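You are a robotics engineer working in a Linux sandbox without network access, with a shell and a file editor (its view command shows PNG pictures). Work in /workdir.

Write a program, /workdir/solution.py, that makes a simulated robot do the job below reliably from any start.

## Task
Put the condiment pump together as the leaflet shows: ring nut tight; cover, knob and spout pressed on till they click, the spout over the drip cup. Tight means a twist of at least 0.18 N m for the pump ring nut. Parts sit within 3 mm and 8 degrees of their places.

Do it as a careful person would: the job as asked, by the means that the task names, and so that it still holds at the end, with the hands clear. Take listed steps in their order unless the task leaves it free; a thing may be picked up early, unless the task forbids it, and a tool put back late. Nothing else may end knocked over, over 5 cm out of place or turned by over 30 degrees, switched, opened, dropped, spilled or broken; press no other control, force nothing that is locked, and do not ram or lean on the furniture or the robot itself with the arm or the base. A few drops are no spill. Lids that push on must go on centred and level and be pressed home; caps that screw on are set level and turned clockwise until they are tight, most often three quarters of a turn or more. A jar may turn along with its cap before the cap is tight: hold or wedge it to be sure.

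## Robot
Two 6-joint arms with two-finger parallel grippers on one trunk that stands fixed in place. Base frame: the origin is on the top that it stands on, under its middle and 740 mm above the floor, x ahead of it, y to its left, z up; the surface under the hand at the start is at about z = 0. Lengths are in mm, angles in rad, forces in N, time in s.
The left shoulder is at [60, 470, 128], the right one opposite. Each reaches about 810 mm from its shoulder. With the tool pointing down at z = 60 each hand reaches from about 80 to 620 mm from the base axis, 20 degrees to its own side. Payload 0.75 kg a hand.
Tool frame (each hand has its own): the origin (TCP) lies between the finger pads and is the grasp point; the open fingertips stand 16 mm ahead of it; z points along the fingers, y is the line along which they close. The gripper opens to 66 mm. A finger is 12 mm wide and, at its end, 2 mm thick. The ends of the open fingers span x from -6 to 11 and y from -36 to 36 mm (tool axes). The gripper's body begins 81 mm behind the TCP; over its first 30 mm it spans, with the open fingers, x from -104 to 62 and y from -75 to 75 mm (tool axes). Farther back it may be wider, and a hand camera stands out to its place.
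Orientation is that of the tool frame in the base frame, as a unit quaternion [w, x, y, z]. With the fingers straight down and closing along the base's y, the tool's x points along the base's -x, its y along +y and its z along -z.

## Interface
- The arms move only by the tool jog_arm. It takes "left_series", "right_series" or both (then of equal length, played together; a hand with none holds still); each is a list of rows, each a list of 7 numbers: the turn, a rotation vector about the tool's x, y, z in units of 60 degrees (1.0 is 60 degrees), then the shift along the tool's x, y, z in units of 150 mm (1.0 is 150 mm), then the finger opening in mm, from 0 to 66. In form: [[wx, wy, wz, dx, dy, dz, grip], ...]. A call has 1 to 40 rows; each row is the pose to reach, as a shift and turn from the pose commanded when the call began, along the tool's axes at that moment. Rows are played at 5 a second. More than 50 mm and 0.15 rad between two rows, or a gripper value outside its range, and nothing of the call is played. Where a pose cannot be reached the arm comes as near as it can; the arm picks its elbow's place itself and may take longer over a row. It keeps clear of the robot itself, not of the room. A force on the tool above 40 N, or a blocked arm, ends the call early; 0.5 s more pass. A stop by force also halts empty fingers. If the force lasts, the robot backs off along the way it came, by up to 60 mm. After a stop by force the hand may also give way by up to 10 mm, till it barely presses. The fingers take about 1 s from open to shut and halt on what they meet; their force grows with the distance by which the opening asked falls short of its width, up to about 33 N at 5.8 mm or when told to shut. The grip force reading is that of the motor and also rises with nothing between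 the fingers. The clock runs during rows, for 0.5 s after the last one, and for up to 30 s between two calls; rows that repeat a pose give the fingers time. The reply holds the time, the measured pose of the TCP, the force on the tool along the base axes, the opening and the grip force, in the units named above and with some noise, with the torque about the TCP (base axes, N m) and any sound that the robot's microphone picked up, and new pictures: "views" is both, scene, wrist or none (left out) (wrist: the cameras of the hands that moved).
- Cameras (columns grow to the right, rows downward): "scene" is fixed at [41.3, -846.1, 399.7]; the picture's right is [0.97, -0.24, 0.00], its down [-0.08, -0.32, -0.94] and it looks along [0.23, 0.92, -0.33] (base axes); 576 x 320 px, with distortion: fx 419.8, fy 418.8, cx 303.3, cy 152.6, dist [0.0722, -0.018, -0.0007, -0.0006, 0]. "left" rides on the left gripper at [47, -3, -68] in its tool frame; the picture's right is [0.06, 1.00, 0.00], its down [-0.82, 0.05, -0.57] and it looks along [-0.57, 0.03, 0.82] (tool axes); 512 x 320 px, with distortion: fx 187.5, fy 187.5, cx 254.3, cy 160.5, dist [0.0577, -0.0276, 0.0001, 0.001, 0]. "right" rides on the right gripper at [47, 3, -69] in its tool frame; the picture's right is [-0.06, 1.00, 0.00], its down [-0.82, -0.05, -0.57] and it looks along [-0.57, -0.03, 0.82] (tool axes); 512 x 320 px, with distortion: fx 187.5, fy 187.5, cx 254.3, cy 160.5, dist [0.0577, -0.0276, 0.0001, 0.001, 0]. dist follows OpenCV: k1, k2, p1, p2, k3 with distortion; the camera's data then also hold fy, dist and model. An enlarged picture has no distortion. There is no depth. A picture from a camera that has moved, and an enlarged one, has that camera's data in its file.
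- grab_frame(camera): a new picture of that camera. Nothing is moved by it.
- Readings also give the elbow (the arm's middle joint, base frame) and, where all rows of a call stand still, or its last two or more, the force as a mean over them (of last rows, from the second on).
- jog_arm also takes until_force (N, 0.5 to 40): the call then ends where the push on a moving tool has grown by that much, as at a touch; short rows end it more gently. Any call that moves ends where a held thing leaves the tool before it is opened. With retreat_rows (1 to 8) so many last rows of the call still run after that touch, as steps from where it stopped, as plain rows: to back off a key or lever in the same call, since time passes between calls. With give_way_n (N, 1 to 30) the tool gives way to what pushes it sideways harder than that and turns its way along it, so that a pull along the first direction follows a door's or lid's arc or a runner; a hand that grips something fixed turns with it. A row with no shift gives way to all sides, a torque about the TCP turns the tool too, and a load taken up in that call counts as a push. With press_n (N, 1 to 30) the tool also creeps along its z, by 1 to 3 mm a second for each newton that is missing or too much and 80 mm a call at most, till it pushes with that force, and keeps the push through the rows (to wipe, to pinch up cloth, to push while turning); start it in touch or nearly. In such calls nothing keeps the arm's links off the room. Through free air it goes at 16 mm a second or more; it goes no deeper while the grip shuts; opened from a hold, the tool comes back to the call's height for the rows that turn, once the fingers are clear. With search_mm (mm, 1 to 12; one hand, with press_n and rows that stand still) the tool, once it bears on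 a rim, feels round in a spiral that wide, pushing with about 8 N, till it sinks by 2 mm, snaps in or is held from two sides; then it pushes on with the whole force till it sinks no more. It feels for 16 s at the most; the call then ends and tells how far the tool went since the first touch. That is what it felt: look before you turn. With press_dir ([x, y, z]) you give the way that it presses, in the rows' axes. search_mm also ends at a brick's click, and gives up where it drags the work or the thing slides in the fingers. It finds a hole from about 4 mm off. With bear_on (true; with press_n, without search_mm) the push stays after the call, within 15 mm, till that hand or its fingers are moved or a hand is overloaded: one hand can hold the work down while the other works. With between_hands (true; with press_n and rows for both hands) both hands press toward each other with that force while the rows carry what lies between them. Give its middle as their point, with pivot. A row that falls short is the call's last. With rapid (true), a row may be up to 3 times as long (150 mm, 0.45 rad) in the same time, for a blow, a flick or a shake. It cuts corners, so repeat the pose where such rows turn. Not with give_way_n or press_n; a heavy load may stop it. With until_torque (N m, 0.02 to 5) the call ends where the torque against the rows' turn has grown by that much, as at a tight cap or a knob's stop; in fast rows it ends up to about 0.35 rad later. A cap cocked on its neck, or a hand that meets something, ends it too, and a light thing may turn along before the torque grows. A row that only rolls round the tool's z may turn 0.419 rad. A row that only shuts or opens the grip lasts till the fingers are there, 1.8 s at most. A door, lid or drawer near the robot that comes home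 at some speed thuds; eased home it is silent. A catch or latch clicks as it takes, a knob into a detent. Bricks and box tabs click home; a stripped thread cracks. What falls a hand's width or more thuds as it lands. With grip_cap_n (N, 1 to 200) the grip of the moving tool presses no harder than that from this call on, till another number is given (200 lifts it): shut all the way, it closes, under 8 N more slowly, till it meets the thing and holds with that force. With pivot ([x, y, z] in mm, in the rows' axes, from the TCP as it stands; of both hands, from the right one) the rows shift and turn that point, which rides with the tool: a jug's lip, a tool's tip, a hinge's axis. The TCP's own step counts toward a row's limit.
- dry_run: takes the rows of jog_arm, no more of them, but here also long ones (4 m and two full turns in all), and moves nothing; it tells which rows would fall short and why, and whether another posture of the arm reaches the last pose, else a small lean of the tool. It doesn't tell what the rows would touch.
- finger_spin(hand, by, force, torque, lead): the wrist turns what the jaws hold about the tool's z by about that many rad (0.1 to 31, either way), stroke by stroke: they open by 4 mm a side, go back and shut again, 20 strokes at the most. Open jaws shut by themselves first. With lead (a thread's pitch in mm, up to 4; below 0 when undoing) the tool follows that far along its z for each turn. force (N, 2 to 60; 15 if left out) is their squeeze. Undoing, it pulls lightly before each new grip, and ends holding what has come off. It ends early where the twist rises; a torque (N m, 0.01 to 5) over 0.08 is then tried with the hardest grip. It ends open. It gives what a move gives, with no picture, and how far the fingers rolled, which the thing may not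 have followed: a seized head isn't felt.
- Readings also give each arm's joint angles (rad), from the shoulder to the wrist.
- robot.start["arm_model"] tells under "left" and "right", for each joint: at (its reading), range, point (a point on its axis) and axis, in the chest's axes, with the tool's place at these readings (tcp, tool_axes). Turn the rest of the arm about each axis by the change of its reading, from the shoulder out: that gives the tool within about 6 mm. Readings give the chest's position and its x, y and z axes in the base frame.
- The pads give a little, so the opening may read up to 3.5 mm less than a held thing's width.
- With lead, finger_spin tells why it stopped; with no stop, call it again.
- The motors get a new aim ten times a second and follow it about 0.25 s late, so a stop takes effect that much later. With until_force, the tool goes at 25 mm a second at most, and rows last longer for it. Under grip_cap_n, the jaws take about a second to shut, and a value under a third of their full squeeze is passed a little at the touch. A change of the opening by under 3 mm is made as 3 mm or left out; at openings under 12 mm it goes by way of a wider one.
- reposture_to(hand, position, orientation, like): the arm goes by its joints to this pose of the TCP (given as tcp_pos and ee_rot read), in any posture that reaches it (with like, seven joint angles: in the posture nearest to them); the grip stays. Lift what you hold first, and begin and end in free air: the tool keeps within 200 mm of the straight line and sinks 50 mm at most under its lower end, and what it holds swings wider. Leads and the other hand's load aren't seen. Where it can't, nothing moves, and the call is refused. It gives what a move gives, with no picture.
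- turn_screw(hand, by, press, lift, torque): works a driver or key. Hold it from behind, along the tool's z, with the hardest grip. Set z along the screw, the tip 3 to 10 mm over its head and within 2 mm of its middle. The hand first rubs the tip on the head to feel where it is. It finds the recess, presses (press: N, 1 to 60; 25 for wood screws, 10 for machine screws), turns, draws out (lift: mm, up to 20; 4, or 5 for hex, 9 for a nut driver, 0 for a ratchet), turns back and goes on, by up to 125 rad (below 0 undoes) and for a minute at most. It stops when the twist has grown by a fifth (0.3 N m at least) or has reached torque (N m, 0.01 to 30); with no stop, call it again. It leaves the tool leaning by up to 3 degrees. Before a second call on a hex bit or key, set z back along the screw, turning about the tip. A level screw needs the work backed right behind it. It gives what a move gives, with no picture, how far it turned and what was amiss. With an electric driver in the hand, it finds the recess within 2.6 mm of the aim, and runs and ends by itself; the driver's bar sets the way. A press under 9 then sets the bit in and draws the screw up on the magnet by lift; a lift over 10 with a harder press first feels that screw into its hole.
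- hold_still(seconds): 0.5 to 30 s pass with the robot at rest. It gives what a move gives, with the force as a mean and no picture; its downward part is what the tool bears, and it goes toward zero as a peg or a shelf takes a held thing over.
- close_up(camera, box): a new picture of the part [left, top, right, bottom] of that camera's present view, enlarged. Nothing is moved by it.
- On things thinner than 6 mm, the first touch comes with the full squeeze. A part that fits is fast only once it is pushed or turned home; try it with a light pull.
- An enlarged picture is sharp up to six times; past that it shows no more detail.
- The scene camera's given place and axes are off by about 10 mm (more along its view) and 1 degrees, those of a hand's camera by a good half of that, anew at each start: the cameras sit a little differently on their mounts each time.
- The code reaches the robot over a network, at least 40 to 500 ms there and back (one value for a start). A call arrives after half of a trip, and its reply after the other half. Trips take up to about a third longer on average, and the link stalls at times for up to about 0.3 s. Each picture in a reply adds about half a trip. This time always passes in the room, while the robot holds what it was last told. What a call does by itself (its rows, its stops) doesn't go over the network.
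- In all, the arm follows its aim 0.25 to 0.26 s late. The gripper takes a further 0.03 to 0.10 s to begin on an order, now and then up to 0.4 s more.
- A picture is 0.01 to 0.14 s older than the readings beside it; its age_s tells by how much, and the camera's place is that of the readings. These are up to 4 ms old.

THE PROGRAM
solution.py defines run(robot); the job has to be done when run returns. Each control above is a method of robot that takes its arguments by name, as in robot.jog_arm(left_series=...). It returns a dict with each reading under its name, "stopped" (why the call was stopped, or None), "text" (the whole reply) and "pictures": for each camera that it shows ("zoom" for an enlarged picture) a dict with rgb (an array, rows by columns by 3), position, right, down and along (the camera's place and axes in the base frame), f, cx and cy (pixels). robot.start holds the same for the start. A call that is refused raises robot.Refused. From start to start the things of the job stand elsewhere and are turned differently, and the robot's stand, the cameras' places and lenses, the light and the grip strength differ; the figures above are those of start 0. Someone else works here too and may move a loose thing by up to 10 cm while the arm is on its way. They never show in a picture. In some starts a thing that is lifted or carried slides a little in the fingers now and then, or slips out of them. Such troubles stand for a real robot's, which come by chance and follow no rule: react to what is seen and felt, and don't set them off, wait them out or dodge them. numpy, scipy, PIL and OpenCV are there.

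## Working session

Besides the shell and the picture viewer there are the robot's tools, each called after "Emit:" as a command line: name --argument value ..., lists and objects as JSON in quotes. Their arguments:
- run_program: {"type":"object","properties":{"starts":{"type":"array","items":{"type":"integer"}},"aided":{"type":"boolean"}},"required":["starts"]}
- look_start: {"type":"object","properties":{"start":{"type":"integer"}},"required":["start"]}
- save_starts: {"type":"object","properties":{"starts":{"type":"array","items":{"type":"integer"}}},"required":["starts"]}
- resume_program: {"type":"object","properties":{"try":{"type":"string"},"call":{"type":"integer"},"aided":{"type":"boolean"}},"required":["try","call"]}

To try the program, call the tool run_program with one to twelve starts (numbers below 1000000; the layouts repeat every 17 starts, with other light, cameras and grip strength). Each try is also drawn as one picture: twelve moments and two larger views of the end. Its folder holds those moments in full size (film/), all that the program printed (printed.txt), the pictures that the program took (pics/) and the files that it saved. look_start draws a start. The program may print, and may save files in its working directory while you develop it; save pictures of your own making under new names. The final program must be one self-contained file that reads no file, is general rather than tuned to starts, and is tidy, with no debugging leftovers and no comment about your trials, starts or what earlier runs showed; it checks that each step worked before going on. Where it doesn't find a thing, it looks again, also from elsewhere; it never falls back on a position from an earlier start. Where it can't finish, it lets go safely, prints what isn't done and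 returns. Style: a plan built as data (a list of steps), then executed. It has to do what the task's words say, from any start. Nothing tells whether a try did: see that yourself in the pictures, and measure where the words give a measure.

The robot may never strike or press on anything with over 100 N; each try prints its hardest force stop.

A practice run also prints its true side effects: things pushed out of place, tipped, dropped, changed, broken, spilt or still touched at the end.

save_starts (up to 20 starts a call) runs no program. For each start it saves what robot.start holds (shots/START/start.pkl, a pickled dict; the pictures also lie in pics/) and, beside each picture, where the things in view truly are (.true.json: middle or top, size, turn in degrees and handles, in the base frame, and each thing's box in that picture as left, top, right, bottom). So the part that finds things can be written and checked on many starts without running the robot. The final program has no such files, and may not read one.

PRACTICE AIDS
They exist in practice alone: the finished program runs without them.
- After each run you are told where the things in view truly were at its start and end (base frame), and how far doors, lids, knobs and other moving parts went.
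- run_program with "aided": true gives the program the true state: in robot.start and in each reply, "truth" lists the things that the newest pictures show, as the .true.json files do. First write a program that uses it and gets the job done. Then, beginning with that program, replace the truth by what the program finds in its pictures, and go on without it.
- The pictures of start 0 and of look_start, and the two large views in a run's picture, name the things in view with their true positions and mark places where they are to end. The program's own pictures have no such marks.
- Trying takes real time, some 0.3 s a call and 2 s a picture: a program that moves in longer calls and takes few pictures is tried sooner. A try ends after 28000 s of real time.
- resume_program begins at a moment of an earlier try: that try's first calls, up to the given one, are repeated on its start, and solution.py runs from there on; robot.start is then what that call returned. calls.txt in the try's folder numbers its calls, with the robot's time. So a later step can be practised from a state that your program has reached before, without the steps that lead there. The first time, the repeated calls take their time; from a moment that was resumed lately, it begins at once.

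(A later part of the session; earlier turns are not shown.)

```bash
cd /workdir && cat src/p6*.py
```

```text
# ---------------------------------------------------------------- choosing a hold

@dataclass(frozen=True)
class Grip:
    """Where a thing is taken: its width and height there, the spot on the pads and the spare opening.

    The piece that is gripped may stand so far along the thing's x, or lie level along it.
    The fingers need so much room; below zero they may brush a tray's rim.
    """
    width: float
    height: float
    spot: tuple = (2.5, 0, 10)
    spare: float = 10
    along: float = 0
    level: bool = False
    room: float = 0.5

    @property
    def opening(self):
        return self.width + self.spare

    @property
    def point(self):
        return X * self.along + Z * self.height

    def grasp(self, tilt, yaw):
        """The tool's pose in the thing's axes; with a positive tilt the camera is underneath."""
        site = pose(self.point, Y * np.pi / 2 * self.level)
        return site @ turned(Z, yaw * DEG) @ DOWN @ turned(Y, -tilt * DEG) @ pose(np.negative(self.spot))


TIPS = (3.5, 0, 12.5)
GRIPS = {
    "cover": [Grip(37.8, 24)],
    "barrel": [Grip(37, 112.5), Grip(37, 113, TIPS)],
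    "ball": [Grip(14, 7, TIPS, 8), Grip(14, 7, (6, 0, 13.5), 8), Grip(14, 7.3, (1, 0, 13.5), 7, room=-2)],
    "spring": [Grip(19.3, 32)],
    "plunger": [Grip(12, 72)],
    "nut": [Grip(50.5, 14)],
    "collar": [Grip(25, 11), Grip(25, 11, TIPS)],
    "knob": [Grip(39.8, 19)],
    "cup": [Grip(41, 22)],
    "spout": [Grip(18.7, 16, spare=7), Grip(18.7, 21, TIPS, 7)],
}
HANDLES = {
    "barrel": [Grip(28.8, 55)],
    "spring": [Grip(19.3, 12, TIPS)],
    "plunger": [Grip(20.5, 15, TIPS)],
    "nut": [Grip(50.5, 7)],
    "cup": [Grip(41, 9)],
    "spout": [Grip(9.2, 52.7, TIPS, along=36, level=True), Grip(9.2, 37, TIPS, along=55.7)],
}
FINGERTIP = (3.5, 0, 16)
ASTRIDE_THE_NECK = Grip(50, 17.5, FINGERTIP)
TILTS = range(-170, 181, 10)
LIFT, BACK = 55, 45


@dataclass
class Station:
    """A pose at which a thing is taken or let go, and the height of its way up."""
    pose: np.ndarray
    obstacles: np.ndarray
    lift: float = LIFT


@dataclass
class Hold:
    merit: float
    arm: Arm
    grip: Grip
    grasp: np.ndarray


def suppleness(arm, tools):
    """How well an arm can move among some tool poses; below zero where it can't."""
    postures = []
    for tool in tools:
        postures.append(arm.joints_for(tool))
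        if postures[-1] is None or np.abs(postures[-1] - postures[0]).max() > 1.2:
            return -1
    slack = min(min(arm.slack(joints), 0.15 + own_room(joints) / 180) for joints in postures)
    twisted_wrist = 0.5 * abs(postures[0][3]) + 0.2 * abs(postures[0][5])
    return 3 + 8 * min(slack, 0.4) - twisted_wrist if slack > 0.04 else -1


def ease(bench, arm, thing, station, grip, grasp):
    """How well an arm can come to a station and leave it, with the thing and without."""
    tool, gap = station.pose @ grasp, grip.opening
    supple = suppleness(arm, [tool, raised(tool, station.lift), backed(tool, BACK)]) if tool[2, 2] < -0.15 else -1
    if supple < 0:
        return -1
    everything = np.vstack([station.obstacles, moved(station.pose, thing.surface)])
    passes = [(backed(tool, distance), everything, distance / 40) for distance in range(0, BACK, 11)]
    passes += [(raised(tool, height), station.obstacles, 1) for height in np.arange(12, station.lift + 1, 14)]
    room = 40
    for passing, obstacles, error in passes:
        room = min(room, bench.hand_room(passing, gap, obstacles) - error)
        if room < grip.room:
            return -1
    lean = abs(angle_between(tool[:3, 2], -Z) / DEG - 28)
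    tried = sum(norm((tool - earlier) * (40, 40, 40, 1)) < 20 for earlier in bench.tried)
    return max(supple + 4 * np.tanh(room / 2.5) - 0.025 * lean - 1.5 * tried, 0.1)


def holds(bench, thing, station, grips, tilts=TILTS):
    """The best hold of each kind at a station; within a kind only a round thing's spin differs."""
    options, best = [], {}
    for arm, grip, tilt, yaw in product(bench.arms, grips, tilts, range(0, 360, 15)):
        grasp = grip.grasp(tilt, yaw)
        merit = ease(bench, arm, thing, station, grip, grasp)
        if merit > 0:
            kind = arm, grip, tilt * (thing.name != "ball"), yaw * (thing.name in KEYED)
            options.append((Hold(merit - 0.3 * (grip is not grips[0]), arm, grip, grasp), kind))
    for hold, kind in sorted(options, key=lambda option: -option[0].merit):
        if kind not in best and hold.arm.may_reach(station.pose @ hold.grasp):
            best[kind] = hold
    return best


def best_of(options):
    return max(options, key=lambda option: option.merit, default=None)


def joint_merit(*merits):
    return 0.7 * min(merits) + 0.3 * np.mean(merits)


def direct_hold(takings, leavings):
    """The hold to take a thing with so that the same hand can leave it."""
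    return best_of(replace(taking, merit=joint_merit(taking.merit, leavings[kind].merit))
                   for kind, taking in takings.items() if kind in leavings)


def random_turns(count):
    return [pose(turn=turn) for turn in Rotation.random(count, 0).as_rotvec()]


def spins(thing):
    """Turns of a thing that leave it as it was."""
    if thing.name == "ball":
        return [pose(thing.middle) @ turn @ pose(-thing.middle) for turn in random_turns(1500)]
    return yaws(360 if thing.name in KEYED else 15)


def best_spin(bench, thing, hold, station, turns):
    """How well a held thing can be left at a station, and its turn about its own axis for that."""
    return max(((ease(bench, hold.arm, thing, station, hold.grip, spin @ inv(thing.local)), spin) for spin in turns),
               key=lambda option: option[0])


# ---------------------------------------------------------------- picking up, putting down

SEIZING = np.diag(np.square([0.7, 1.5, 0.7, 1.5 * DEG, 1.2 * DEG, 1.5 * DEG]))
SLIDING = np.diag(np.square([1, 0.07, 1, 0.1 * DEG, 2 * DEG, 0.1 * DEG]))


def loosen(thing, covariance):
    """Allow for a held thing's having shifted, in the pads' axes; a round thing's own spin doesn't count."""
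    to_own = adjoint(inv(thing.local) @ pose(Grip.spot))
    middle, tilting = adjoint(pose(thing.middle)), {"ball": 0, "spring": 0.4}.get(thing.name, 1)
    kept = middle @ np.diag([1, 1, 1, tilting, tilting, thing.name in KEYED]) @ inv(middle) @ to_own
    thing.loosen(kept @ covariance @ kept.T)


def miss(actual, meant):
    """Sideways distance, height and turn of a pose off another."""
    shift = actual[:3, 3] - meant[:3, 3]
    return norm(shift[:2]), shift[2], norm(twist_of(inv(meant) @ actual)[3:])


def sight(bench, arm, thing):
    return bench.register(arm, bench.photograph(arm, thing.cloud), thing)


def approach(bench, thing, hold):
    """Bring a hand to a thing by eye."""
    arm, hold.arm.hold = hold.arm, hold
    bench.tried.append(thing.pose @ hold.grasp)
    arm.grip(hold.grip.opening)
    bench.travel(arm, arm.joints_for(backed(thing.pose @ hold.grasp, BACK)))
    if sight(bench, arm, thing) is False:
        raise Trouble(f"the {thing.name} has moved")
    for distance, within in (*[(22, 1.6)] * 3, *[(0, 0.9)] * 4, *[(0, 1.5)] * 4):
        aim = backed(thing.pose @ hold.grasp, distance)
        if norm(aim[:3, 3] - arm.tool.pose[:3, 3]) > within:
            arm.line(aim)
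            if sight(bench, arm, thing) is False:
                raise Trouble(f"the {thing.name} has moved")


def seize(bench, thing, hold):
    approach(bench, thing, hold)
    hold.arm.grip(0)
    if not hold_is_on(hold):
        raise Trouble(f"the fingers closed to {hold.arm.gap:.0f} mm on the {thing.name}")


def hold_is_on(hold):
    return -4.5 < hold.arm.gap - hold.grip.width < 2.5


def take_along(bench, thing, hold):
    """From now on a thing rides in a hand, whose pads have put it midway between them."""
    thing.attach(hold.arm.tool)
    hold.arm.held = thing
    loosen(thing, SEIZING)
    middle = moved(thing.local, hold.grip.point)
    thing.observe(thing.parent, np.r_[Y, np.cross(middle, Y)] @ adjoint(thing.local), -middle[1], 0.3)
    sight(bench, hold.arm, thing)


def pick_up(bench, thing, hold, lift=LIFT):
    arm = hold.arm
    seize(bench, thing, hold)
    take_along(bench, thing, hold)
    for height in (12, 18, lift - 30):
        arm.line(raised(arm.tool.pose, height), free=False)
    loosen(thing, SLIDING)
    sight(bench, arm, thing)


def let_go(arm):
    """Open a hand and back it off."""
    arm.held = None
    arm.relax()
    arm.grip(arm.hold.grip.opening)
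    for distance in (15, BACK - 15):
        if arm.joints_for(backed(arm.tool.pose, distance)) is not None:
            arm.line(backed(arm.tool.pose, distance), free=False)


def upright_turns(thing, station):
    """Turns of a thing about the vertical through its middle, in its own axes."""
    pivot = inv(station.pose) @ pose(moved(station.pose, thing.middle * (1, 1, station.pose[2, 2] < 0.9)))
    return [pivot @ yaw @ inv(pivot) for yaw in yaws(15)]


def put_down(bench, arm, station):
    thing = arm.held
    merit, spin = best_spin(bench, thing, arm.hold, station, upright_turns(thing, station))
    if merit < 0:
        raise Trouble(f"the {thing.name} can't be put down")
    bench.travel(arm, arm.joints_for(raised(station.pose, LIFT) @ spin @ inv(thing.local)))
    loosen(thing, SLIDING)
    sight(bench, arm, thing)
    for height in (8, 3, -1.5):
        arm.line(raised(station.pose, height) @ spin @ inv(thing.local), 5, False)
    suppose(thing, station.pose @ spin, 6 if thing.name == "spout" else 0.2)
    let_go(arm)


# ---------------------------------------------------------------- passing a thing from one arm to the other

def free_stations(bench, thing, rest=np.eye(4)):
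    """Places where a thing can rest, well away from other things, the trays' rims and the arms' feet."""
    obstacles = bench.obstacles(thing)
    places = ground_grid((320, 0), 400, 25)
    places = places[(places[:, 0] > 150) & (places[:, 0] < bench.far_edge - 30)]
    places[:, 2] = bench.floor(places)
    room = cKDTree(obstacles[:, :2]).query(places[:, :2])[0] - norm(moved(rest, thing.surface)[:, :2], axis=1).max()
    from_feet = np.min([norm((places - arm.origin[:3, 3])[:, :2], axis=1) for arm in bench.arms], axis=0)
    return [Station(pose(place) @ rest, obstacles) for place in places[(room > 15) & (from_feet > 220)]]


def set_aside(bench, arm):
    """Put what a hand holds on a free place near its tray: upright, but the spout on its side."""
    thing, tray = arm.held, bench.trays[bench.arms.index(arm)]
    turns = [turned(X, side * 100 * DEG) for side in (1, -1)] if thing.name == "spout" else [np.eye(4)]
    stations = [station for turn in turns for station in free_stations(bench, thing, resting(thing, turn))]
    for station in sorted(stations, key=lambda station: miss(station.pose, tray.pose)[0]):
        if best_spin(bench, thing, arm.hold, station, upright_turns(thing, station))[0] > 4:
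            return put_down(bench, arm, station)
    raise Trouble(f"there is no place for the {thing.name}")


@dataclass
class Relay:
    """One arm takes a thing and stands it where the other can get it."""
    merit: float
    hold: Hold
    station: Station


def best_relay(bench, thing, takings, leavings):
    options = []
    for station in free_stations(bench, thing):
        if max(norm(station.pose[:3, 3] - arm.origin[:3, 3]) for arm in bench.arms) < 740:
            there = holds(bench, thing, station, GRIPS[thing.name][:1], (20, 35, 40, 50))
            first, second = direct_hold(takings, there), direct_hold(there, leavings)
            if first and second:
                options.append(Relay(joint_merit(first.merit, second.merit), first, station))
    return best_of(options)


@dataclass
class Meeting:
    """One arm holds a thing up in a pose, and the other takes it there."""
    merit: float
    hold: Hold
    pose: np.ndarray
    taking: Hold


def room_between(thing, giving, grip, grasp):
    """Room between two hands at a thing, as one comes and the other goes."""
    room, gaps = 40, (giving.grip.opening, grip.opening)
    for going, coming in ((0, 0), (0, 12), (12, 0), (0, 28), (28, 0)):
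        tools = backed(giving.grasp, going), backed(grasp, coming)
        for i in (0, 1):
            room = min(room, clearance(tools[i], gaps[i], moved(tools[1 - i], hand_surface(gaps[1 - i], 8))),
                       clearance(tools[i], gaps[i], thing.surface) + 3)
        if room < 4:
            return -1
    return room


def best_meeting(bench, thing, givings, leavings):
    pairs = []
    for giving in sorted(givings, key=lambda hold: -hold.merit)[:30]:
        others = sorted((hold for hold in leavings.values() if hold.arm is not giving.arm), key=lambda hold: -hold.merit)
        for leaving, spin in islice(product(others, yaws(360 if thing.name in KEYED else 30)), 72):
            room = room_between(thing, giving, leaving.grip, spin @ leaving.grasp)
            if room > 0:
                pairs.append((joint_merit(giving.merit, leaving.merit, 3 + min(room, 12) / 2), giving,
                              replace(leaving, grasp=spin @ leaving.grasp)))
    options = []
    turns = random_turns(1500)
    for merit, *pair in sorted(pairs, key=lambda entry: -entry[0])[:6]:
        for place, turn in product([(300, 0, 300), (360, 0, 300)], turns):
            meeting = pose(place) @ turn @ pose(-thing.middle)
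            tools = [meeting @ hold.grasp for hold in pair]
            if max(tool[2, 2] for tool in tools) < 0.2:
                supple = min(suppleness(hold.arm, [tool, backed(tool, BACK)]) for hold, tool in zip(pair, tools))
                if supple > 0 and all(bench.hand_room(tool, WIDE_OPEN, bench.obstacles(thing)) > 20 for tool in tools):
                    options.append(Meeting(joint_merit(merit, supple + 3), pair[0], meeting, pair[1]))
    return best_of(options)


def hand_over(bench, meeting):
    giver = meeting.hold.arm
    thing = giver.held
    bench.travel(giver, giver.joints_for(meeting.pose @ inv(thing.local)))
    loosen(thing, SLIDING)
    sight(bench, giver, thing)
    seize(bench, thing, meeting.taking)
    thing.attach(meeting.taking.arm.tool)
    meeting.taking.arm.held = thing
    let_go(giver)
    take_along(bench, thing, meeting.taking)
    sight(bench, giver, thing)
```

```bash
cd /workdir && cat src/p2*.py; cat src/dev.py src/x7.py src/x11.py
```

```text
# ---------------------------------------------------------------- pictures

def sample(image, pixels):
    pixels = pixels.astype(np.float32)
    return cv2.remap(image, pixels[..., 0], pixels[..., 1], cv2.INTER_LINEAR)


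def camera_pose(data):
    result = pose(data["position"])
    result[:3, :3] = Rotation.from_matrix(np.c_[data["right"], data["down"], data["along"]]).as_matrix()
    return result


def colour_cast(data):
    """The colour in which a camera shows grey, which most of a wide view is."""
    colours = data["rgb"].reshape(-1, 3).astype(np.float32)
    colours = colours[(colours.max(1) > 15) & (colours.max(1) < 245)]
    return np.median(colours / colours.mean(1, keepdims=True), axis=0)


class Picture:
    """A picture with its lens, and the edges in it."""
    DIRECTIONS = 8

    def __init__(self, data, cast):
        self.rgb = data["rgb"] / cast
        self.size = np.array(self.rgb.shape[1::-1])
        self.focal = np.array([data["f"], data.get("fy", data["f"])])
        self.middle = np.array([data["cx"], data["cy"]])
        self.distortion = data.get("dist")
        self.maps = {}

    def project(self, points):
        """Pixels of points that are given in the camera's axes."""
        flat = points[..., :2] / np.maximum(points[..., 2:], 1)
        if self.distortion is not None:
            k1, k2, p1, p2, _ = self.distortion
            square = np.minimum((flat ** 2).sum(-1, keepdims=True), 2.8)
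            mixed = 2 * flat @ (p2, p1)
            flat = flat * (1 + k1 * square + k2 * square ** 2 + mixed[..., None]) + square * (p2, p1)
        return flat * self.focal + self.middle

    def shows(self, points, border=3):
        pixels = self.project(points)
        return (points[..., 2] > 15) & ((pixels > border) & (pixels < self.size - 1 - border)).all(-1)

    def normals(self, points, tangents):
        pixels = self.project(points)
        return pixels, unit(self.project(points + 0.05 * tangents) - pixels)[..., ::-1] * (-1, 1)

    @cached_property
    def smooth(self):
        return cv2.GaussianBlur(self.rgb.astype(np.float32), (0, 0), 1.0)

    @cached_property
    def gradients(self):
        return [cv2.Sobel(self.smooth, -1, *order, scale=1 / 8) for order in ((1, 0), (0, 1))]

    @cached_property
    def faint(self):
        """Edge strength that just stands out from the grain."""
        return max(2.0, 2.2 * float(np.quantile(norm(self.gradients[0][::3, ::3], axis=-1), 0.4)))

    @staticmethod
    def strength(dx, dy, nx, ny):
        across, along = dx * nx + dy * ny, dy * nx - dx * ny
        size = [np.sqrt(np.einsum("...i,...i", part, part)) for part in (across, along)]
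        return np.maximum(size[0] - 0.6 * size[1], 0)

    def nearest_edges(self, pixels, normals, gate):
        """For each pixel the offset of the likeliest edge along its normal, and a weight up to 1."""
        reach = int(2.5 * gate) + 3
        offsets = np.arange(-reach, reach + 1)
        places = pixels[:, None] + offsets[:, None] * normals[:, None]
        profile = self.strength(*[sample(g, places) for g in self.gradients], *normals.T[:, :, None, None])
        before, peak, after = profile[:, :-2], profile[:, 1:-1], profile[:, 2:]
        exact = offsets[1:-1] + np.clip((before - after) / np.minimum(before - 2 * peak + after, -1e-6) / 2, -1, 1)
        weight = ((peak >= before) & (peak > after)) * peak ** 2 / (peak ** 2 + self.faint ** 2)
        weight = weight * np.exp(-0.5 * (exact / gate) ** 2)
        best = np.arange(len(pixels)), weight.argmax(1)
        return exact[best], weight[best]

    def edge_map(self, slack):
        """For each direction, how surely such an edge runs within slack pixels of each pixel."""
        if slack not in self.maps:
            if slack == 0:
                angles = np.arange(self.DIRECTIONS) * np.pi / self.DIRECTIONS
                layers = [self.strength(*self.gradients, float(np.cos(a)), float(np.sin(a))) ** 2 for a in angles]
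                layers = [layer / (layer + (2 * self.faint) ** 2) for layer in layers]
            else:
                disc = cv2.getStructuringElement(cv2.MORPH_ELLIPSE, (2 * (slack // 2) + 1,) * 2)
                layers = [cv2.GaussianBlur(cv2.dilate(layer, disc), (0, 0), 0.5 * slack) for layer in self.edge_map(0)]
            self.maps[slack] = np.array(layers, np.float32)
        return self.maps[slack]

    def support(self, points, tangents, slack):
        """Mean edge support of outlines (one in each row of points) with the given tangents."""
        normals = self.normals(points[len(points) // 2], tangents)[1]
        layer = np.round(np.arctan2(normals[:, 1], normals[:, 0]) * self.DIRECTIONS / np.pi).astype(int)
        pixels = self.project(points) + 0.5
        within = np.clip(pixels, 0, self.size - 1)
        cells = within.astype(int)
        values = self.edge_map(slack)[layer % self.DIRECTIONS, cells[..., 1], cells[..., 0]]
        return np.where((pixels == within).all(-1), values, 0.1).mean(-1)


# ---------------------------------------------------------------- matching an outline

RAY = np.r_[np.arange(0.8, 8, 0.9), np.arange(8, 150, 2.5)]


def unhidden(solids, eye, points):
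    rays = points[:, None] + RAY[:, None] * unit(eye - points)[:, None]
    return ~np.any([solid.inside(rays).any(1) for solid in solids], axis=0)


def outline(solids, eye, step):
    """Points and tangents of the edges of a thing that an eye sees, all in the thing's axes."""
    points, tangents = stacked(solid.edges(eye, step) for solid in solids)
    seen = unhidden(solids, eye, points)
    return points[seen], tangents[seen]


@dataclass
class Match:
    """A thing's pose as a picture shows it: a twist from the expected pose, and what backs it."""
    twist: np.ndarray
    information: np.ndarray
    pull: np.ndarray
    quality: float
    merit: float


def edge_slopes(picture, view, points, tangents):
    """Pixels and normals of an outline, and how far a twist of the thing shifts each edge point."""
    seen = moved(view, points)
    pixels, normals = picture.normals(seen, tangents @ view[:3, :3].T)
    depth = np.maximum(seen[:, 2:], 1)
    slope = np.c_[normals, -(normals * seen[:, :2] / depth).sum(1)] * picture.focal[0] / depth @ view[:3, :3]
    return pixels, normals, np.c_[slope, np.cross(points, slope)]


def refine(picture, view, points, tangents, covariance, twist, gates):
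    """Pull an outline onto the nearest edges, within ever narrower gates."""
    stiffness = inv(covariance)
    for gate in gates:
        pixels, normals, slopes = edge_slopes(picture, view @ twisted(twist), points, tangents)
        offsets, weights = picture.nearest_edges(pixels, normals, gate)
        information = slopes.T @ (slopes * weights[:, None]) / gate ** 2
        pull = slopes.T @ (weights * offsets) / gate ** 2
        step = np.linalg.solve(information + stiffness, pull - stiffness @ twist)
        pull = pull + information @ twist
        twist = twist_of(twisted(twist) @ twisted(step))
    quality = weights.mean()
    return Match(twist, information, pull, quality, quality - 0.004 * twist @ stiffness @ twist)


def likely_twists(picture, view, points, tangents, covariance, width):
    """The few best places of an outline that may lie width pixels off, by a random search."""
    random = np.random.default_rng(0)
    few = slice(None, None, len(points) // 90 + 1)
    points, tangents = points[few], tangents[few] @ view[:3, :3].T
    root = np.linalg.cholesky(covariance)
    best, scale, count = np.zeros((1, 6)), 1.3, 2500
    while True:
        draws = np.vstack([best, best[random.integers(len(best), size=count)] + scale * random.normal(size=(count, 6))])
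        draws[len(draws) // 2] = best[0]
        twists = draws @ root.T
        placed = points @ Rotation.from_rotvec(twists[:, 3:]).as_matrix().transpose(0, 2, 1) + twists[:, None, :3]
        slack = int(2 ** np.clip(np.round(np.log2(width * scale / 4)), 0, 4))
        merit = picture.support(moved(view, placed), tangents, slack) - 0.003 * (draws ** 2).sum(1)
        best = draws[np.argsort(-merit)[:40]]
        scale, count = scale * 0.45, 1200
        if width * scale < 2:
            return best[[0, 2, 6, 15, 35]] @ root.T


def match(picture, view, visible, covariance):
    """Find a thing near its expected pose view; visible gives its outline for a pose."""
    points, tangents = visible(view)
    if len(points) < 12:
        return None
    slopes = edge_slopes(picture, view, points, tangents)[2]
    width = np.sqrt(((slopes @ covariance) * slopes).sum(1).mean())
    starts = [np.zeros(6)]
    if width > 2:
        starts += list(likely_twists(picture, view, points, tangents, covariance, width))
    narrowings = [(3, 2, 1.5, 1.2), (6, 5, 4, 3, 2, 1.5, 1.2)][:1 + (width > 4)]
    best = max((refine(picture, view, points, tangents, covariance, *trial) for trial in product(starts, narrowings)),
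               key=lambda found: found.merit)
    points, tangents = visible(view @ twisted(best.twist))
    if len(points) < 12:
        return None
    return refine(picture, view, points, tangents, covariance, best.twist, (1.5, 1.2, 1.2, 1.2))
# ---- development harness
import pickle, time, os, builtins
np.set_printoptions(suppress=True, precision=2, linewidth=170)
NAMES={'pump jar':'jar','pump barrel':'barrel','valve ball':'ball','pump spring':'spring','pump plunger':'plunger','portion collar':'collar','drip cup':'cup','pump cover':'cover','pump ring nut':'nut','pump knob':'knob','pump spout':'spout','green drying tray':'green tray','blue drying tray':'blue tray'}
class Dev:
    calls=0; truth={}; log=None; n=0; shots=[]; t0=time.time(); bench=None; tag=''
def note(*a):
    if Dev.log is None: Dev.log=open('log.txt','w')
    builtins.print(f'[{Dev.calls}]',*[f'{x:.2f}' if isinstance(x,float) else x for x in a],file=Dev.log,flush=True)
class Spy:
    def __init__(s,robot): s._r=robot; s.start=robot.start; s.Refused=robot.Refused; s._t(robot.start)
    def _t(s,r):
        for t in r.get('truth') or []:
            if t['name'] in NAMES: Dev.truth[NAMES[t['name']]]=dict(t,call=Dev.calls)
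    def __getattr__(s,k):
        if k.startswith('_'): raise AttributeError(k)
        def f(**a):
            r=getattr(s._r,k)(**a); Dev.calls+=1; s._t(r); Dev.last=r
            if r.get('stopped'): note('STOPPED',k,r['stopped'])
            snd=[l for l in r['text'].split('\n') if 'sound' in l.lower() or 'hear' in l.lower()]
            if snd: note('SOUND',snd)
            return r
        return f
def overlay(picture,sets,name,text=''):
    im=np.ascontiguousarray(np.clip(picture.rgb,0,255).astype(np.uint8)[...,::-1])
    for P,col in sets:
        for u in picture.project(P): cv2.circle(im,(int(u[0]*8),int(u[1]*8)),5,col,-1,cv2.LINE_AA,3)
    cv2.putText(im,text,(3,13),0,.45,(0,255,255),1)
    os.makedirs('ov',exist_ok=True); cv2.imwrite(f'ov/{name}.jpg',im,[1,88])
_compare=Bench.compare
def compare(self,arm,picture,thing,outline_of=None):
    t=time.time(); found=_compare(self,arm,picture,thing,outline_of); name=getattr(thing,'name','fingers')
    view=inv(arm.camera.pose)@thing.pose; vis=outline_of or partial(self.visible_outline,arm,picture,thing)
    if found is None: note('  match',arm.side[0],name,'hidden'); return None
    v2=view@twisted(found.twist); P=vis(v2)[0]; S=thing.doubt(arm.camera)+spread(.2,.2,.1,.1); Dev.n+=1
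    note('  match',Dev.n,arm.side[0],name,'q',float(found.quality),'n',len(P),'tw',found.twist*[1,1,1,57.3,57.3,57.3],'chi',float(np.sqrt(found.twist@inv(S)@found.twist)),'t',time.time()-t)
    overlay(picture,[(moved(view,P[::3]),(0,255,255)),(moved(v2,P),(0,0,255))],f'{Dev.n:04d}_{arm.side[0]}_{name.replace(" ","")}',f'{Dev.n} c{Dev.calls} {arm.side[0]} {name} q{found.quality:.2f}')
    return found
Bench.compare=compare
def off_truth(thing):
    t=Dev.truth.get(thing.name)
    if not t: return 'no truth'
    mid=thing.middle if thing.name not in('cover',) else thing.middle*(0,0,1)
    return f"est-truth {moved(thing.pose,mid)-t['centre']} truth {t['centre']} tilt {t['tilt']} yaw {t['yaw']} est tilt {angle_between(thing.pose[:3,2],Z)/DEG:.1f} yaw {heading(thing.pose[:3,0])/DEG+90:.1f} age {Dev.calls-t['call']}"
def show_arm(a):
    sd=np.sqrt(np.diag(a.tool.doubt(None)))
    note('arm',a.side,'off',a.linkage.offsets/DEG,'sag',a.linkage.sag/DEG,'mount',a.camera.local[:3,3],'sd',sd[:3],sd[3:]/DEG,'bias',a.friction.estimates[:,0]*1000,'play',a.friction.estimates[:,1])
import io,zlib
class _P(pickle.Pickler):
    def persistent_id(s,o): return 'robot' if isinstance(o,Spy) else None
    def reducer_override(s,o):
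        if isinstance(o,Picture): return _pic,({k:v for k,v in o.__dict__.items() if k in('rgb','size','focal','middle','distortion')},)
        if isinstance(o,Solid):
            for k,v in SOLIDS.items():
                for i,x in enumerate(v):
                    if x is o: return _solid,(k,i)
        return NotImplemented
def _solid(k,i): return SOLIDS[k][i]
def _pic(d):
    p=Picture.__new__(Picture); p.__dict__.update(d); p.maps={}; return p
def freeze(o):
    f=io.BytesIO(); _P(f).dump(o); return zlib.compress(f.getvalue(),1)
def thaw(b,robot=None):
    class U(pickle.Unpickler):
        def persistent_load(s,i): return robot
        def find_class(s,m,n): return globals()[n] if n in globals() and not m.startswith(('numpy','scipy','builtins')) else super().find_class(m,n)
    return U(io.BytesIO(zlib.decompress(b))).load()
_run=run
def guarded(f):
    def run(robot):
        import traceback
        try: f(Spy(robot))
        except Exception as e:
            note(traceback.format_exc()); print('EXC',repr(e)[:200])
        pickle.dump(Dev.moves,open('moves.pkl','wb')); print('end',Dev.calls,round(time.time()-Dev.t0))
    return run
def wrap(owner,name,after):
    f=owner[name] if isinstance(owner,dict) else getattr(owner,name)
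    def g(*a,**k):
        r=f(*a,**k); after(r,*a,**k); return r
    owner.__setitem__(name,g) if isinstance(owner,dict) else setattr(owner,name,g)
def _line(r,arm,tool,*a,**k):
    e=arm.tool.pose[:3,3]-tool[:3,3]; note('line',arm.side[0],'to',tool[:3,3].round(1),'err',e,'rot',twist_of(inv(tool)@arm.tool.pose)[3:]/DEG,'F',np.array(arm.reply[arm.side+'_contact_force']),'gap',arm.gap,'Tz',arm.reply[arm.side+'_wrist_torque'][2])
wrap(Arm,'line',_line)
wrap(Arm,'may_reach',lambda r,arm,tool: own_room(arm.joints_for(tool))<=15 and note('ASK',r,float(own_room(arm.joints_for(tool)))))
wrap(Arm,'grip',lambda r,arm,o,*a,**k: note('grip',arm.side[0],float(o),'->',arm.gap,arm.reply[arm.side+'_gripper_force']))
wrap(Bench,'travel',lambda r,b,arm,goal: note('travel',arm.side[0],arm.tool.pose[:3,3].round(0),'q',arm.joints,'err',((arm.joints-goal)*1000).round(0)))
wrap(globals(),'examine',lambda r,b,arm,th,fallen: note('EXAMINE',th.name,float(r),th.found,off_truth(th)))
wrap(Arm,'push',lambda r,arm,f,p,*a,**k: note('push',arm.side[0],np.round(f,1),'tcp',arm.tool.pose[:3,3],'F',np.array(arm.reply[arm.side+'_mean force']),'T',np.array(arm.reply[arm.side+'_wrist_torque']),'lag',((arm.commanded-arm.joints)*1000).round(0)))
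Dev.moves=[]
_follow=Arm.follow
def follow(self,path,speed=30,free=True,**o):
    q0,c0,est=self.joints,self.commanded,self.friction.estimates.copy(); r=_follow(self,path,speed,free,**o)
    Dev.moves.append(dict(side=self.side,q0=q0,c0=c0,path=np.array([p for p in path if p is not None]),q1=self.joints,c1=self.commanded,est=est,speed=speed,free=free,call=Dev.calls,t=self.reply['time_s'])); return r
Arm.follow=follow
def in_hand(r,b,thing,hold,*a):
    note('INHAND',thing.name,hold.arm.side,'tilt',angle_between(hold.arm.tool.pose[:3,2],-Z)/DEG,'merit',hold.merit,'spot',moved(thing.local,hold.grip.point),'turn',twist_of(thing.local@hold.grasp)[3:]/DEG,'gap',hold.arm.gap)
wrap(globals(),'pick_up',in_hand)
wrap(globals(),'hand_over',lambda r,b,m: in_hand(r,b,m.taking.arm.held,m.taking))
_cmd=Arm.command
def command(self,c,**o):
    c0=self.commanded
    try: _cmd(self,c,**o)
    except Trouble:
        note('STOPTEXT',[l for l in self.reply['text'].split('\n') if not l.startswith(('left_','right_','chest','time'))],'from',c0,'to',c[-1],'at',self.joints,'own',min(own_room(q) for q in c))
        Dev.stops.append(dict(side=self.side,c0=c0,c=np.array(c),at=self.joints,text=self.reply['text'],opening=self.opening,other=[self.reply[s+'_joint angles'] for s in('left','right')])); pickle.dump(Dev.stops,open('stops.pkl','wb'))
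        raise
    finally:
        if 'until_torque' in o: note('STROKE T',np.array(self.reply[self.side+'_wrist_torque']),'F',np.array(self.reply[self.side+'_contact_force']),'gap',self.gap,'q',self.joints)
Arm.command=command; Dev.stops=[]
wrap(globals(),'nipple_support',lambda r,*a: note('NIPPLE',int(r.argmax()*3),float(r.max()),'second',float(np.roll(r,-r.argmax())[5:-5].max())))
def key(r): return str(r.get('time_s'))
def save(b,tag):
    open(f'state_{tag}.pkl','wb').write(freeze((b,Dev.calls,Dev.truth))); note('SAVED',tag,Dev.calls); open('states.txt','a').write(f'{tag} {Dev.calls} {key(Dev.last)}\n')
def load(robot):
    """bench of the run named in /workdir/resume.txt if this is a resumed run"""
    if robot.start['time_s']<1: return None,None
    import glob
    if robot.start.get('time_s') is None: note(robot.start.keys())
    pos=np.array(robot.start['left_tcp_pos']+robot.start['right_tcp_pos']) if 'left_tcp_pos' in robot.start else None
    opts=[]
    for line in open('/workdir/resume.txt'):
        run,tag=line.split(); b=thaw(open(f'/workdir/runs/{run}/state_{tag}.pkl','rb').read(),robot)[0]
        opts.append((sum(norm(np.subtract(a.reply[a.side+'_tcp_pos'],robot.start[a.side+'_tcp_pos'])) for a in b.arms),run,tag))
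    _,run,tag=min(opts); note('LOAD',min(opts))
    b,Dev.calls,tr=thaw(open(f'/workdir/runs/{run}/state_{tag}.pkl','rb').read(),robot); Dev.truth={**tr,**Dev.truth}
    for a in b.arms: a.__dict__.setdefault('wrench',np.zeros(6))
    return b,tag
import sys,types
_m=types.ModuleType('soldev'); sys.modules['soldev']=_m
for _k,_v in list(globals().items()):
    if isinstance(_v,(type,types.FunctionType)) and getattr(_v,'__module__',None)==__name__: _v.__module__='soldev'; setattr(_m,_k,_v)
def rel(f,txt=''):
    t=Dev.truth.get(f.part.name,{}); note('REL',txt,f.part.name,twist_of(inv(f.seat)@f.part.pose)*[1,1,1,57.3,57.3,57.3],t.get('foot_top_z'),t.get('tilt'),'age',Dev.calls-t.get('call',0))
wrap(Fitting,'look',lambda r,f,*a: rel(f,','.join(sorted(t.name for t in r))))
wrap(globals(),'swing',lambda r,*a: note('SWING',r[0].arm.side,angle_between(r[1][0][:3,2],-Z)/DEG))
for _n in('direct_hold','best_relay','best_meeting'):
    wrap(globals(),_n,lambda r,*a,_n=_n: note('PLAN',_n,r and r.merit) if _n!='direct_hold' or (len(a[0])>16 and len(a[1])>16) else None)
_print=print
def print(*a):
    note('SAY',*a)
    if a[0] in('DONE','FAILED','EXC','end'): _print(*a)
_recover=Fitting.recover
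def recover(self):
    import traceback
    note('WHERE',' < '.join(f.name for f in traceback.extract_tb(sys.exc_info()[2])[::-1] if f.name not in('g','f')))
    try: _recover(self)
    except Trouble as e: note('RECOVER FAILED',e); raise
    finally: note('RECOVERED',[a.held and a.held.name for a in self.bench.arms],off_truth(self.part))
Fitting.recover=recover
def tag_of(step): return 'tight' if step.action is screw_tight else step.part
@guarded
def run(robot):
    b,tag=load(robot)
    if b is None:
        b=Bench(robot); survey(b); save(b,'survey'); tag='survey'
        for t in b.things.values(): note('FOUND',t.name,off_truth(t))
    names=['survey']+[tag_of(s) for s in PLAN]
    try:
        for step in PLAN[names.index(tag):]:
            note('STEP',tag_of(step)); carry_out(b,step); save(b,tag_of(step))
        print('DONE')
    except Trouble as e: print('FAILED',e)
    leave(b)
wrap(globals(),'contrast_in_barrel',lambda r,f: note('CONTRAST',f.part.name,float(r)))
def rel(f,txt=''):
    t=Dev.truth.get(f.part.name,{}); note('REL',txt,f.part.name,twist_of(inv(f.seat)@f.part.pose)*[1,1,1,57.3,57.3,57.3],t.get('foot_top_z'),t.get('tilt'),'age',Dev.calls-t.get('call',0))
wrap(Fitting,'look',lambda r,f,*a: rel(f,','.join(sorted(t.name for t in r))))
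wrap(globals(),'swing',lambda r,*a: note('SWING',r[0].arm.side,angle_between(r[1][0][:3,2],-Z)/DEG))
for _n in('direct_hold','best_relay','best_meeting'):
    wrap(globals(),_n,lambda r,*a,_n=_n: note('PLAN',_n,r and r.merit) if _n!='direct_hold' or (len(a[0])>16 and len(a[1])>16) else None)
_print=print
def print(*a):
    note('SAY',*a)
    if a[0] in('DONE','FAILED','EXC','end'): _print(*a)
_recover=Fitting.recover
def recover(self):
    import traceback
    note('WHERE',' < '.join(f.name for f in traceback.extract_tb(sys.exc_info()[2])[::-1] if f.name not in('g','f')))
    try: _recover(self)
    except Trouble as e: note('RECOVER FAILED',e); raise
    finally: note('RECOVERED',[a.held and a.held.name for a in self.bench.arms],off_truth(self.part))
Fitting.recover=recover
def tag_of(step): return 'tight' if step.action is screw_tight else step.part
@guarded
def run(robot):
    b,tag=load(robot)
    if b is None:
        b=Bench(robot); survey(b); save(b,'survey'); tag='survey'
        for t in b.things.values(): note('FOUND',t.name,off_truth(t))
    names=['survey']+[tag_of(s) for s in PLAN]
    try:
        for step in PLAN[names.index(tag):]:
            note('STEP',tag_of(step)); carry_out(b,step); save(b,tag_of(step))
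        print('DONE')
    except Trouble as e: print('FAILED',e)
    leave(b)
wrap(globals(),'contrast_in_barrel',lambda r,f: note('CONTRAST',f.part.name,float(r)))
# injected slips
_pick=pick_up; Dev.drops=None
def pick_up(bench,thing,hold,lift=LIFT):
    if Dev.drops is None:
        rng=np.random.default_rng(int(abs(sum(bench.robot.start['left_contact_force'])*1000+bench.robot.start['pictures']['left']['rgb'].sum())))
        Dev.drops={n:rng.uniform(20,50) for n in rng.choice(list(GRIPS),3,replace=False)}; note('DROPS',Dev.drops)
    if thing.name not in Dev.drops: return _pick(bench,thing,hold,lift)
    arm=hold.arm; seize(bench,thing,hold); take_along(bench,thing,hold)
    h=Dev.drops.pop(thing.name)
    for x in (12,h-12): arm.line(raised(arm.tool.pose,x),free=False)
    arm.grip(arm.gap+4); bench.robot.hold_still(seconds=0.5); arm.grip(0)
    if arm.gap>5: arm.grip(hold.grip.opening); arm.line(raised(arm.tool.pose,25),free=False); arm.grip(0)
    raise Trouble(f'INJECTED drop from {h:.0f}')
```

```bash
cd /workdir && cat src/p1*.py; cat on.py; ls runs | tail -40; ls runs/043_start23
```

```text
"""Assemble the condiment pump with two arms.

The hand cameras match outline models of the parts to the edges in their pictures. One Kalman
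filter turns these matches into the places of the parts and the errors of the arms. PLAN, at the
end of the file, lists the leaflet's steps; each is carried out, checked and, if need be, repeated.

Lengths are in mm and angles in rad. A pose is a 4 x 4 matrix, a twist is a shift and a turn.
"""
from contextlib import suppress
from dataclasses import dataclass, replace
from functools import cache, cached_property, partial
from itertools import islice, product

import cv2
import numpy as np
from numpy.linalg import inv, norm
from scipy.spatial import ConvexHull, cKDTree
from scipy.spatial.transform import Rotation

DEG = np.pi / 180
X, Y, Z = np.eye(3)
EXACT = np.zeros((6, 6))


class Trouble(Exception):
    """A step did not go as it should."""


class FellShort(Trouble):
    """The robot did not take an arm all the way, to keep it clear of itself."""


# ---------------------------------------------------------------- geometry

def pose(shift=(0, 0, 0), turn=(0, 0, 0)):
    result = np.eye(4)
    result[:3, :3] = cv2.Rodrigues(np.asarray(turn, float))[0]
    result[:3, 3] = shift
    return result


def turned(axis, angle):
    return pose(turn=axis * angle)


def twisted(twist):
    return pose(twist[:3], twist[3:])


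def twist_of(frame):
    return np.r_[frame[:3, 3], Rotation.from_matrix(frame[:3, :3]).as_rotvec()]


def moved(frame, points):
    return np.asarray(points) @ frame[:3, :3].T + frame[:3, 3]


def raised(frame, height):
    return pose(Z * height) @ frame


def backed(tool, distance):
    return tool @ pose(-Z * distance)


def unit(vectors):
    return vectors / np.maximum(norm(vectors, axis=-1, keepdims=True), 1e-9)


def wrapped(angle):
    return (angle + np.pi) % (2 * np.pi) - np.pi


def heading(vector):
    return np.arctan2(vector[1], vector[0])


def angle_between(a, b):
    return np.arccos(np.clip(unit(a) @ unit(b), -1, 1))


def adjoint(frame):
    """Matrix that takes a twist in the frame's own axes to the outer axes."""
    rotation = frame[:3, :3]
    result = np.kron(np.eye(2), rotation)
    result[:3, 3:] = np.cross(frame[:3, 3], rotation.T).T
    return result


def spread(shift, height, tilt, yaw):
    """Covariance of a pose, from its standard deviations in mm and degrees."""
    return np.diag(np.square([shift, shift, height, tilt * DEG, tilt * DEG, yaw * DEG]))


def steps_along(start, end, step, least=2, most=40):
    count = int(np.clip(norm(np.subtract(end, start)) / step, least, most))
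    return start + (np.arange(count)[:, None] + 0.5) / count * np.subtract(end, start)


def circle(radius, height, count):
    angles = np.linspace(0, 2 * np.pi, count, endpoint=False)
    ring = np.c_[np.cos(angles), np.sin(angles), np.zeros(count)]
    return ring * radius + Z * height, np.cross(Z, ring)


def stacked(pairs):
    pairs = list(pairs) + [(np.zeros((0, 3)),) * 2]
    return tuple(np.vstack(column) for column in zip(*pairs))


# ---------------------------------------------------------------- solids

class Solid:
    """A piece of a thing: its edges as seen from an eye, its inside and its surface points."""

    def edges(self, eye, step):
        raise NotImplementedError

    def inside(self, points):
        return np.zeros(points.shape[:-1], bool)

    def surface(self):
        return stacked(self.edges(eye * 1000, 4) for eye in (X, Y, Z))[0]


class Lathe(Solid):
    """A turned piece, given by its profile of (radius, height); blunt corners show no edge."""
    GRID = 8

    def __init__(self, profile, at=(0, 0), blunt=()):
        self.profile = np.array(profile, float)
        self.at = np.r_[at, 0.0]
        self.blunt = blunt
        cells = np.round(self.profile * self.GRID + (0, 4)).astype(np.int32)
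        filled = cv2.fillPoly(np.zeros(cells.max(0)[::-1] + 4, np.uint8), [cells], 1)
        self.filled = cv2.erode(filled, np.ones((5, 5), np.uint8)) > 0

    def inside(self, points):
        local = (points - self.at) * self.GRID
        rows = np.clip(local[..., 2] + 4.5, 0, self.filled.shape[0] - 1)
        columns = np.minimum(np.hypot(local[..., 0], local[..., 1]) + 0.5, self.filled.shape[1] - 1)
        return self.filled[rows.astype(int), columns.astype(int)]

    def edges(self, eye, step):
        eye = eye - self.at
        found = [circle(r, z, int(np.clip(2 * np.pi * r / step, 10, 110)))
                 for i, (r, z) in enumerate(self.profile) if r > 0 and i not in self.blunt]
        for (r0, z0), (r1, z1) in zip(self.profile, self.profile[1:]):
            if z1 - z0 < 3 or r0 == 0:
                continue
            cosine = (r0 + (r1 - r0) * (eye[2] - z0) / (z1 - z0)) / max(norm(eye[:2]), 1e-6)
            for side in (1, -1) if abs(cosine) < 0.95 else ():
                angle = heading(eye) + side * np.arccos(cosine)
                out = np.array([np.cos(angle), np.sin(angle), 0])
                found.append(line(r0 * out + z0 * Z, r1 * out + z1 * Z, step))
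        points, tangents = stacked(found)
        return points + self.at, tangents

    def surface(self):
        rings = np.vstack([self.profile] + [steps_along(a, b, 5, 0) for a, b in zip(self.profile, self.profile[1:])])
        return np.vstack([circle(r, z, int(1.5 * r) + 1)[0] for r, z in rings]) + self.at


def line(start, end, step):
    points = steps_along(start, end, step)
    return points, np.tile(unit(np.subtract(end, start)), (len(points), 1))


class Lines(Solid):
    def __init__(self, segments):
        self.segments = np.array(segments, float)

    def edges(self, eye, step):
        return stacked(line(start, end, step) for start, end in self.segments)


class Plate(Lines):
    """A flat rectangle with round corners, or only the rim of one."""
    CORNER = 15

    def __init__(self, size, heights, at=(0, 0), rim=np.inf):
        self.half, self.top, self.rim = np.array(size) / 2, heights[-1], rim
        self.at = np.r_[at, 0.0]
        (x, y), corner = self.half, self.CORNER
        sides = [[(corner - x, y), (x - corner, y)], [(x, corner - y), (x, y - corner)]]
        super().__init__([[np.r_[np.multiply(end, sign), z] + self.at for end in side]
                          for side in sides for sign in (1, -1) for z in heights])

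    def inside(self, points):
        local = points - self.at
        depth = self.CORNER - norm(np.maximum(np.abs(local[..., :2]) - self.half + self.CORNER, 0), axis=-1)
        return (depth > 0.3) & (depth < self.rim) & (local[..., 2] < self.top - 0.2) & (local[..., 2] > -1)

    def surface(self):
        x, y = np.meshgrid(*[np.r_[np.arange(-half, 0, 3), np.arange(half, 0, -3)] for half in self.half])
        points = np.c_[x.ravel(), y.ravel(), np.full(x.size, self.top + 1)]
        return points[(self.half - np.abs(points[:, :2])).min(1) < self.rim] + self.at


class Arch(Solid):
    """A pipe that rises, runs along x and points down again."""

    def __init__(self, radius, start, top, reach, end, bend):
        self.radius, self.low, self.bend = radius, max(start, end), bend
        self.corner = np.array([reach / 2 - bend, top - bend])
        angles = np.linspace(0, np.pi / 2, 8)
        rising = [(bend - bend * np.cos(a), 0, top - bend + bend * np.sin(a)) for a in angles]
        self.path = np.array([(0, 0, start)] + rising + [(reach - x, 0, z) for x, _, z in rising[::-1]]
                             + [(reach, 0, end)])
        self.run = np.r_[0, np.cumsum(norm(np.diff(self.path, axis=0), axis=1))]

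    def inside(self, points):
        u = np.abs(points[..., 0] - self.path[-1, 0] / 2) - self.corner[0]
        v = points[..., 2] - self.corner[1]
        off = np.hypot(np.maximum(u, 0), np.maximum(v, 0)) + np.minimum(np.maximum(u, v), 0) - self.bend
        return (np.hypot(off, points[..., 1]) < self.radius - 0.3) & (points[..., 2] > self.low + 0.2)

    def edges(self, eye, step):
        along = np.linspace(0, self.run[-1], int(np.clip(self.run[-1] / step, 12, 120)))
        middle = np.column_stack([np.interp(along, self.run, column) for column in self.path.T])
        tangents = unit(np.gradient(middle, axis=0))
        across = unit(np.cross(tangents, eye - middle)) * self.radius
        mouth, round_mouth = circle(self.radius, 0, int(np.clip(30 / step, 8, 30)))
        return stacked([(middle + across, tangents), (middle - across, tangents), (mouth + self.path[-1], round_mouth)])


class Sphere(Solid):
    def __init__(self, radius):
        self.radius = radius

    def edges(self, eye, step):
        sight = eye - Z * self.radius
        sine = self.radius / norm(sight)
        points, tangents = circle(self.radius * np.sqrt(1 - sine ** 2), self.radius * sine, 40)
        facing = Rotation.align_vectors(unit(sight), Z)[0]
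        return facing.apply(points) + Z * self.radius, facing.apply(tangents)


class Block:
    """A convex piece of the hand."""

    def __init__(self, corners):
        self.corners = np.array(corners, float)
        self.planes = np.unique(ConvexHull(self.corners).equations.round(4), axis=0)

    def distance(self, points):
        return (points @ self.planes[:, :3].T + self.planes[:, 3]).max(-1)

    def hides(self, eye, points, margin):
        start = self.planes[:, :3] @ eye + self.planes[:, 3] - margin
        slope = (points - eye) @ self.planes[:, :3].T + 1e-9
        crossing = -start / slope
        enter = np.where(slope < 0, crossing, 0).max(1, initial=0)
        return enter < np.where(slope > 0, crossing, 1).min(1, initial=1)


def box(xs, ys, zs):
    return [(x, y, z) for x in xs for y in ys for z in zs]


# ---------------------------------------------------------------- the hand and the things

WIDE_OPEN = 66.0
FINGER = (box((-2, 9), (0, 2), (16,)) + box((-21, 19), (1, 24), (-35,))
          + box((-32, 21), (1, 25), (-50,)) + box((-30, 12), (1, 25), (-81,)))
FINGERS = {side: Block(np.multiply(FINGER, (1, side, 1))) for side in (1, -1)}
FINGER_EDGES = np.array([[(8.3, 2.2, 14.5), (14.1, 14.8, -14.6)], [(7.2, 0, 15.4), (-0.3, -0.1, 15.1)],
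                         [(-1.9, 0, 14.3), (-12.4, 2.9, -14.8)]])
PALM = [Block(box((-40, 18), (-79, 79), (-119, -77))), Block(box((0, 66), (-22, 22), (-112, -75))),
        Block(box((-108, -20), (-38, 38), (-144, -77))), Block(box((-56, 26), (-50, 50), (-230, -110)))]


def hand_blocks(gap):
    """The hand's pieces, each with its shift in the tool's axes."""
    return [(block, Y * side * gap / 2) for side, block in FINGERS.items()] + [(block, 0 * Y) for block in PALM]


@cache
def hand_surface(gap=WIDE_OPEN, step=25):
    return np.vstack([steps_along(a, b, step, 1) + shift for block, shift in hand_blocks(gap)
                      for i, a in enumerate(block.corners[-8:]) for b in block.corners[:i + 1]])


def clearance(tool, gap, points):
    """Distance from a hand to the nearest of some points, up to 40 mm."""
    local = moved(inv(tool), points)
    return min(block.distance(local - shift).min(initial=40) for block, shift in hand_blocks(gap))


def peg(radius, top, at):
    return Lathe([(0, TRAY_FLOOR), (radius, TRAY_FLOOR), (radius, top), (0, top)], at)


def ring(inner, outer, foot, top, at=(0, 0)):
    return Lathe([(inner, foot), (outer, foot), (outer, top), (inner, top)], at)


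TRAY_FLOOR = 4
TRAY = Plate((329.5, 278.5), (1.5, 10.5), rim=4)
CUP_RING = (99.8, 0)
NIPPLE = (44, 0)

SOLIDS = {
    "blue tray": [TRAY, ring(15.7, 19.4, TRAY_FLOOR, 30, (55, 55)), ring(3.6, 7.4, TRAY_FLOOR, 18.2, (-100, 60)),
                  peg(6.4, 20.2, (-30, 60))],
    "green tray": [TRAY, ring(12.1, 15, TRAY_FLOOR, 16, (55, 74.7)), peg(4, 16, (45, -85))],
    "jar": [Lathe([(0, 12), (55, 12), (55, 112), (52.2, 112), (52.2, 14), (0, 14)], blunt=(4,)),
            ring(22.5, 25.5, 12, 18, CUP_RING), Plate((200, 130), (2.3, 11), (35, 0))],
    "cover": [Lathe([(49, 0), (51.5, 0), (51.5, 8), (58, 8), (58, 12.2), (18.9, 12.2), (18.9, 32.2), (15.8, 32.2),
                     (15.3, 30), (15.3, 8), (49, 8)], blunt=(8,)),
              Lathe([(0, 12), (5, 12.2), (5, 23.5), (3.8, 24.4), (0, 24.4)], NIPPLE)],
    "barrel": [Lathe([(0, 0), (13.5, 0), (14.4, 1), (14.4, 105), (18.5, 105), (18.5, 115), (12.1, 115),
                      (11, 112), (11, 5), (0, 5)], blunt=(1, 7, 8))],
    "ball": [Sphere(7)],
    "spring": [ring(8.05, 9.65, 1.5, 54.2)],
    "plunger": [Lathe([(0, 0), (10.25, 0), (10.25, 24), (9, 25), (6, 25), (6, 78.5), (4, 79), (4, 88.7),
                       (3.2, 90), (0, 90)], blunt=(3, 6, 7))],
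    "nut": [Lathe([(20, 0), (25.25, 0), (25.25, 25), (6.55, 25), (6.55, 21), (20, 21)], blunt=(4, 5))],
    "collar": [Lathe([(6.7, 0), (12.5, 0), (12.5, 16), (7.5, 16), (6.7, 14.5)], blunt=(4,))],
    "knob": [Lathe([(0, 0), (11, 0), (11, 12.5), (19.9, 12.5), (19.9, 23.6), (18, 26), (0, 27)], blunt=(5,))],
    "cup": [Lathe([(0, 0), (19.5, 0), (20.4, 1), (20.5, 30), (17.4, 30), (17.4, 3), (0, 3)], blunt=(1,))],
    "spout": [Lathe([(6.3, 0), (9.35, 0), (9.35, 27.5), (7.5, 29.3), (4.6, 29.3)]), Arch(4.6, 29.3, 52.7, 55.7, 30.5, 11.7)],
}
"""offline access to logged dev runs"""
import os; os.environ['OMP_NUM_THREADS']='1'
import json,glob,mont,sys
exec(open('/workdir/lib.py').read()+'\n'+open('/workdir/src/dev.py').read())
def pic_of(run,call):
    f=glob.glob(f'/workdir/runs/{run}/pics/{call:03d}_*.png')[0]; j=f[:-4]+'.json'
    d=json.load(open(j)); d['rgb']=cv2.imread(f)[...,::-1].copy(); return Picture(d)
def crop(pic,pts,size=300,ptsets=(),m=0.25):
    u=pic.project(pts); c=(u.max(0)+u.min(0))/2; h=(u.max(0)-u.min(0)).max()*(0.5+m); s=size/2/h
    A=np.array([[s,0,size/2-s*c[0]],[0,s,size/2-s*c[1]]])
    im=cv2.warpAffine(pic.rgb[...,::-1].copy(),A,(size,size),flags=cv2.INTER_CUBIC)
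    for P,col in ptsets:
        for v in pic.project(P)@A[:,:2].T+A[:,2]: cv2.circle(im,(int(v[0]*8),int(v[1]*8)),6,col,-1,cv2.LINE_AA,3)
    return im
def last_zoom(run,pic):
    fs=sorted(glob.glob(f'/workdir/runs/{run}/pics/*.png')); pos=None; out=None
    for f in fs:
        d=json.load(open(f[:-4]+'.json'))
        if pos is None and abs(d['f']-pic.focal[0])<.01 and abs(d['cx']-pic.middle[0])<.01 and np.array_equal(cv2.imread(f)[...,::-1],pic.rgb): pos=np.array(d['position'])
        if pos is not None and norm(pos-d['position'])<3: out=f
    return pic_of(run,int(os.path.basename(out)[:3]))
040_start7
040_start9
041_start0
041_start1
041_start10
041_start11
041_start12
041_start3
041_start8
041_start9
042_start0
042_start10
042_start11
042_start13
042_start14
042_start15
042_start4
042_start6
042_start9
043_start18
043_start19
043_start20
043_start21
043_start22
043_start23
043_start24
043_start25
043_start27
043_start29
043_start33
043_start51
044_start23
045_start35
045_start43
045_start44
045_start45
045_start47
045_start48
045_start49
045_start68
calls.txt
film
film.png
log.txt
moves.pkl
ov
pics
printed.txt
solution.py
state_ball.pkl
state_barrel.pkl
state_collar.pkl
state_cover.pkl
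state_cup.pkl
state_knob.pkl
state_nut.pkl
state_plunger.pkl
state_spout.pkl
state_spring.pkl
state_survey.pkl
state_tight.pkl
states.txt
```

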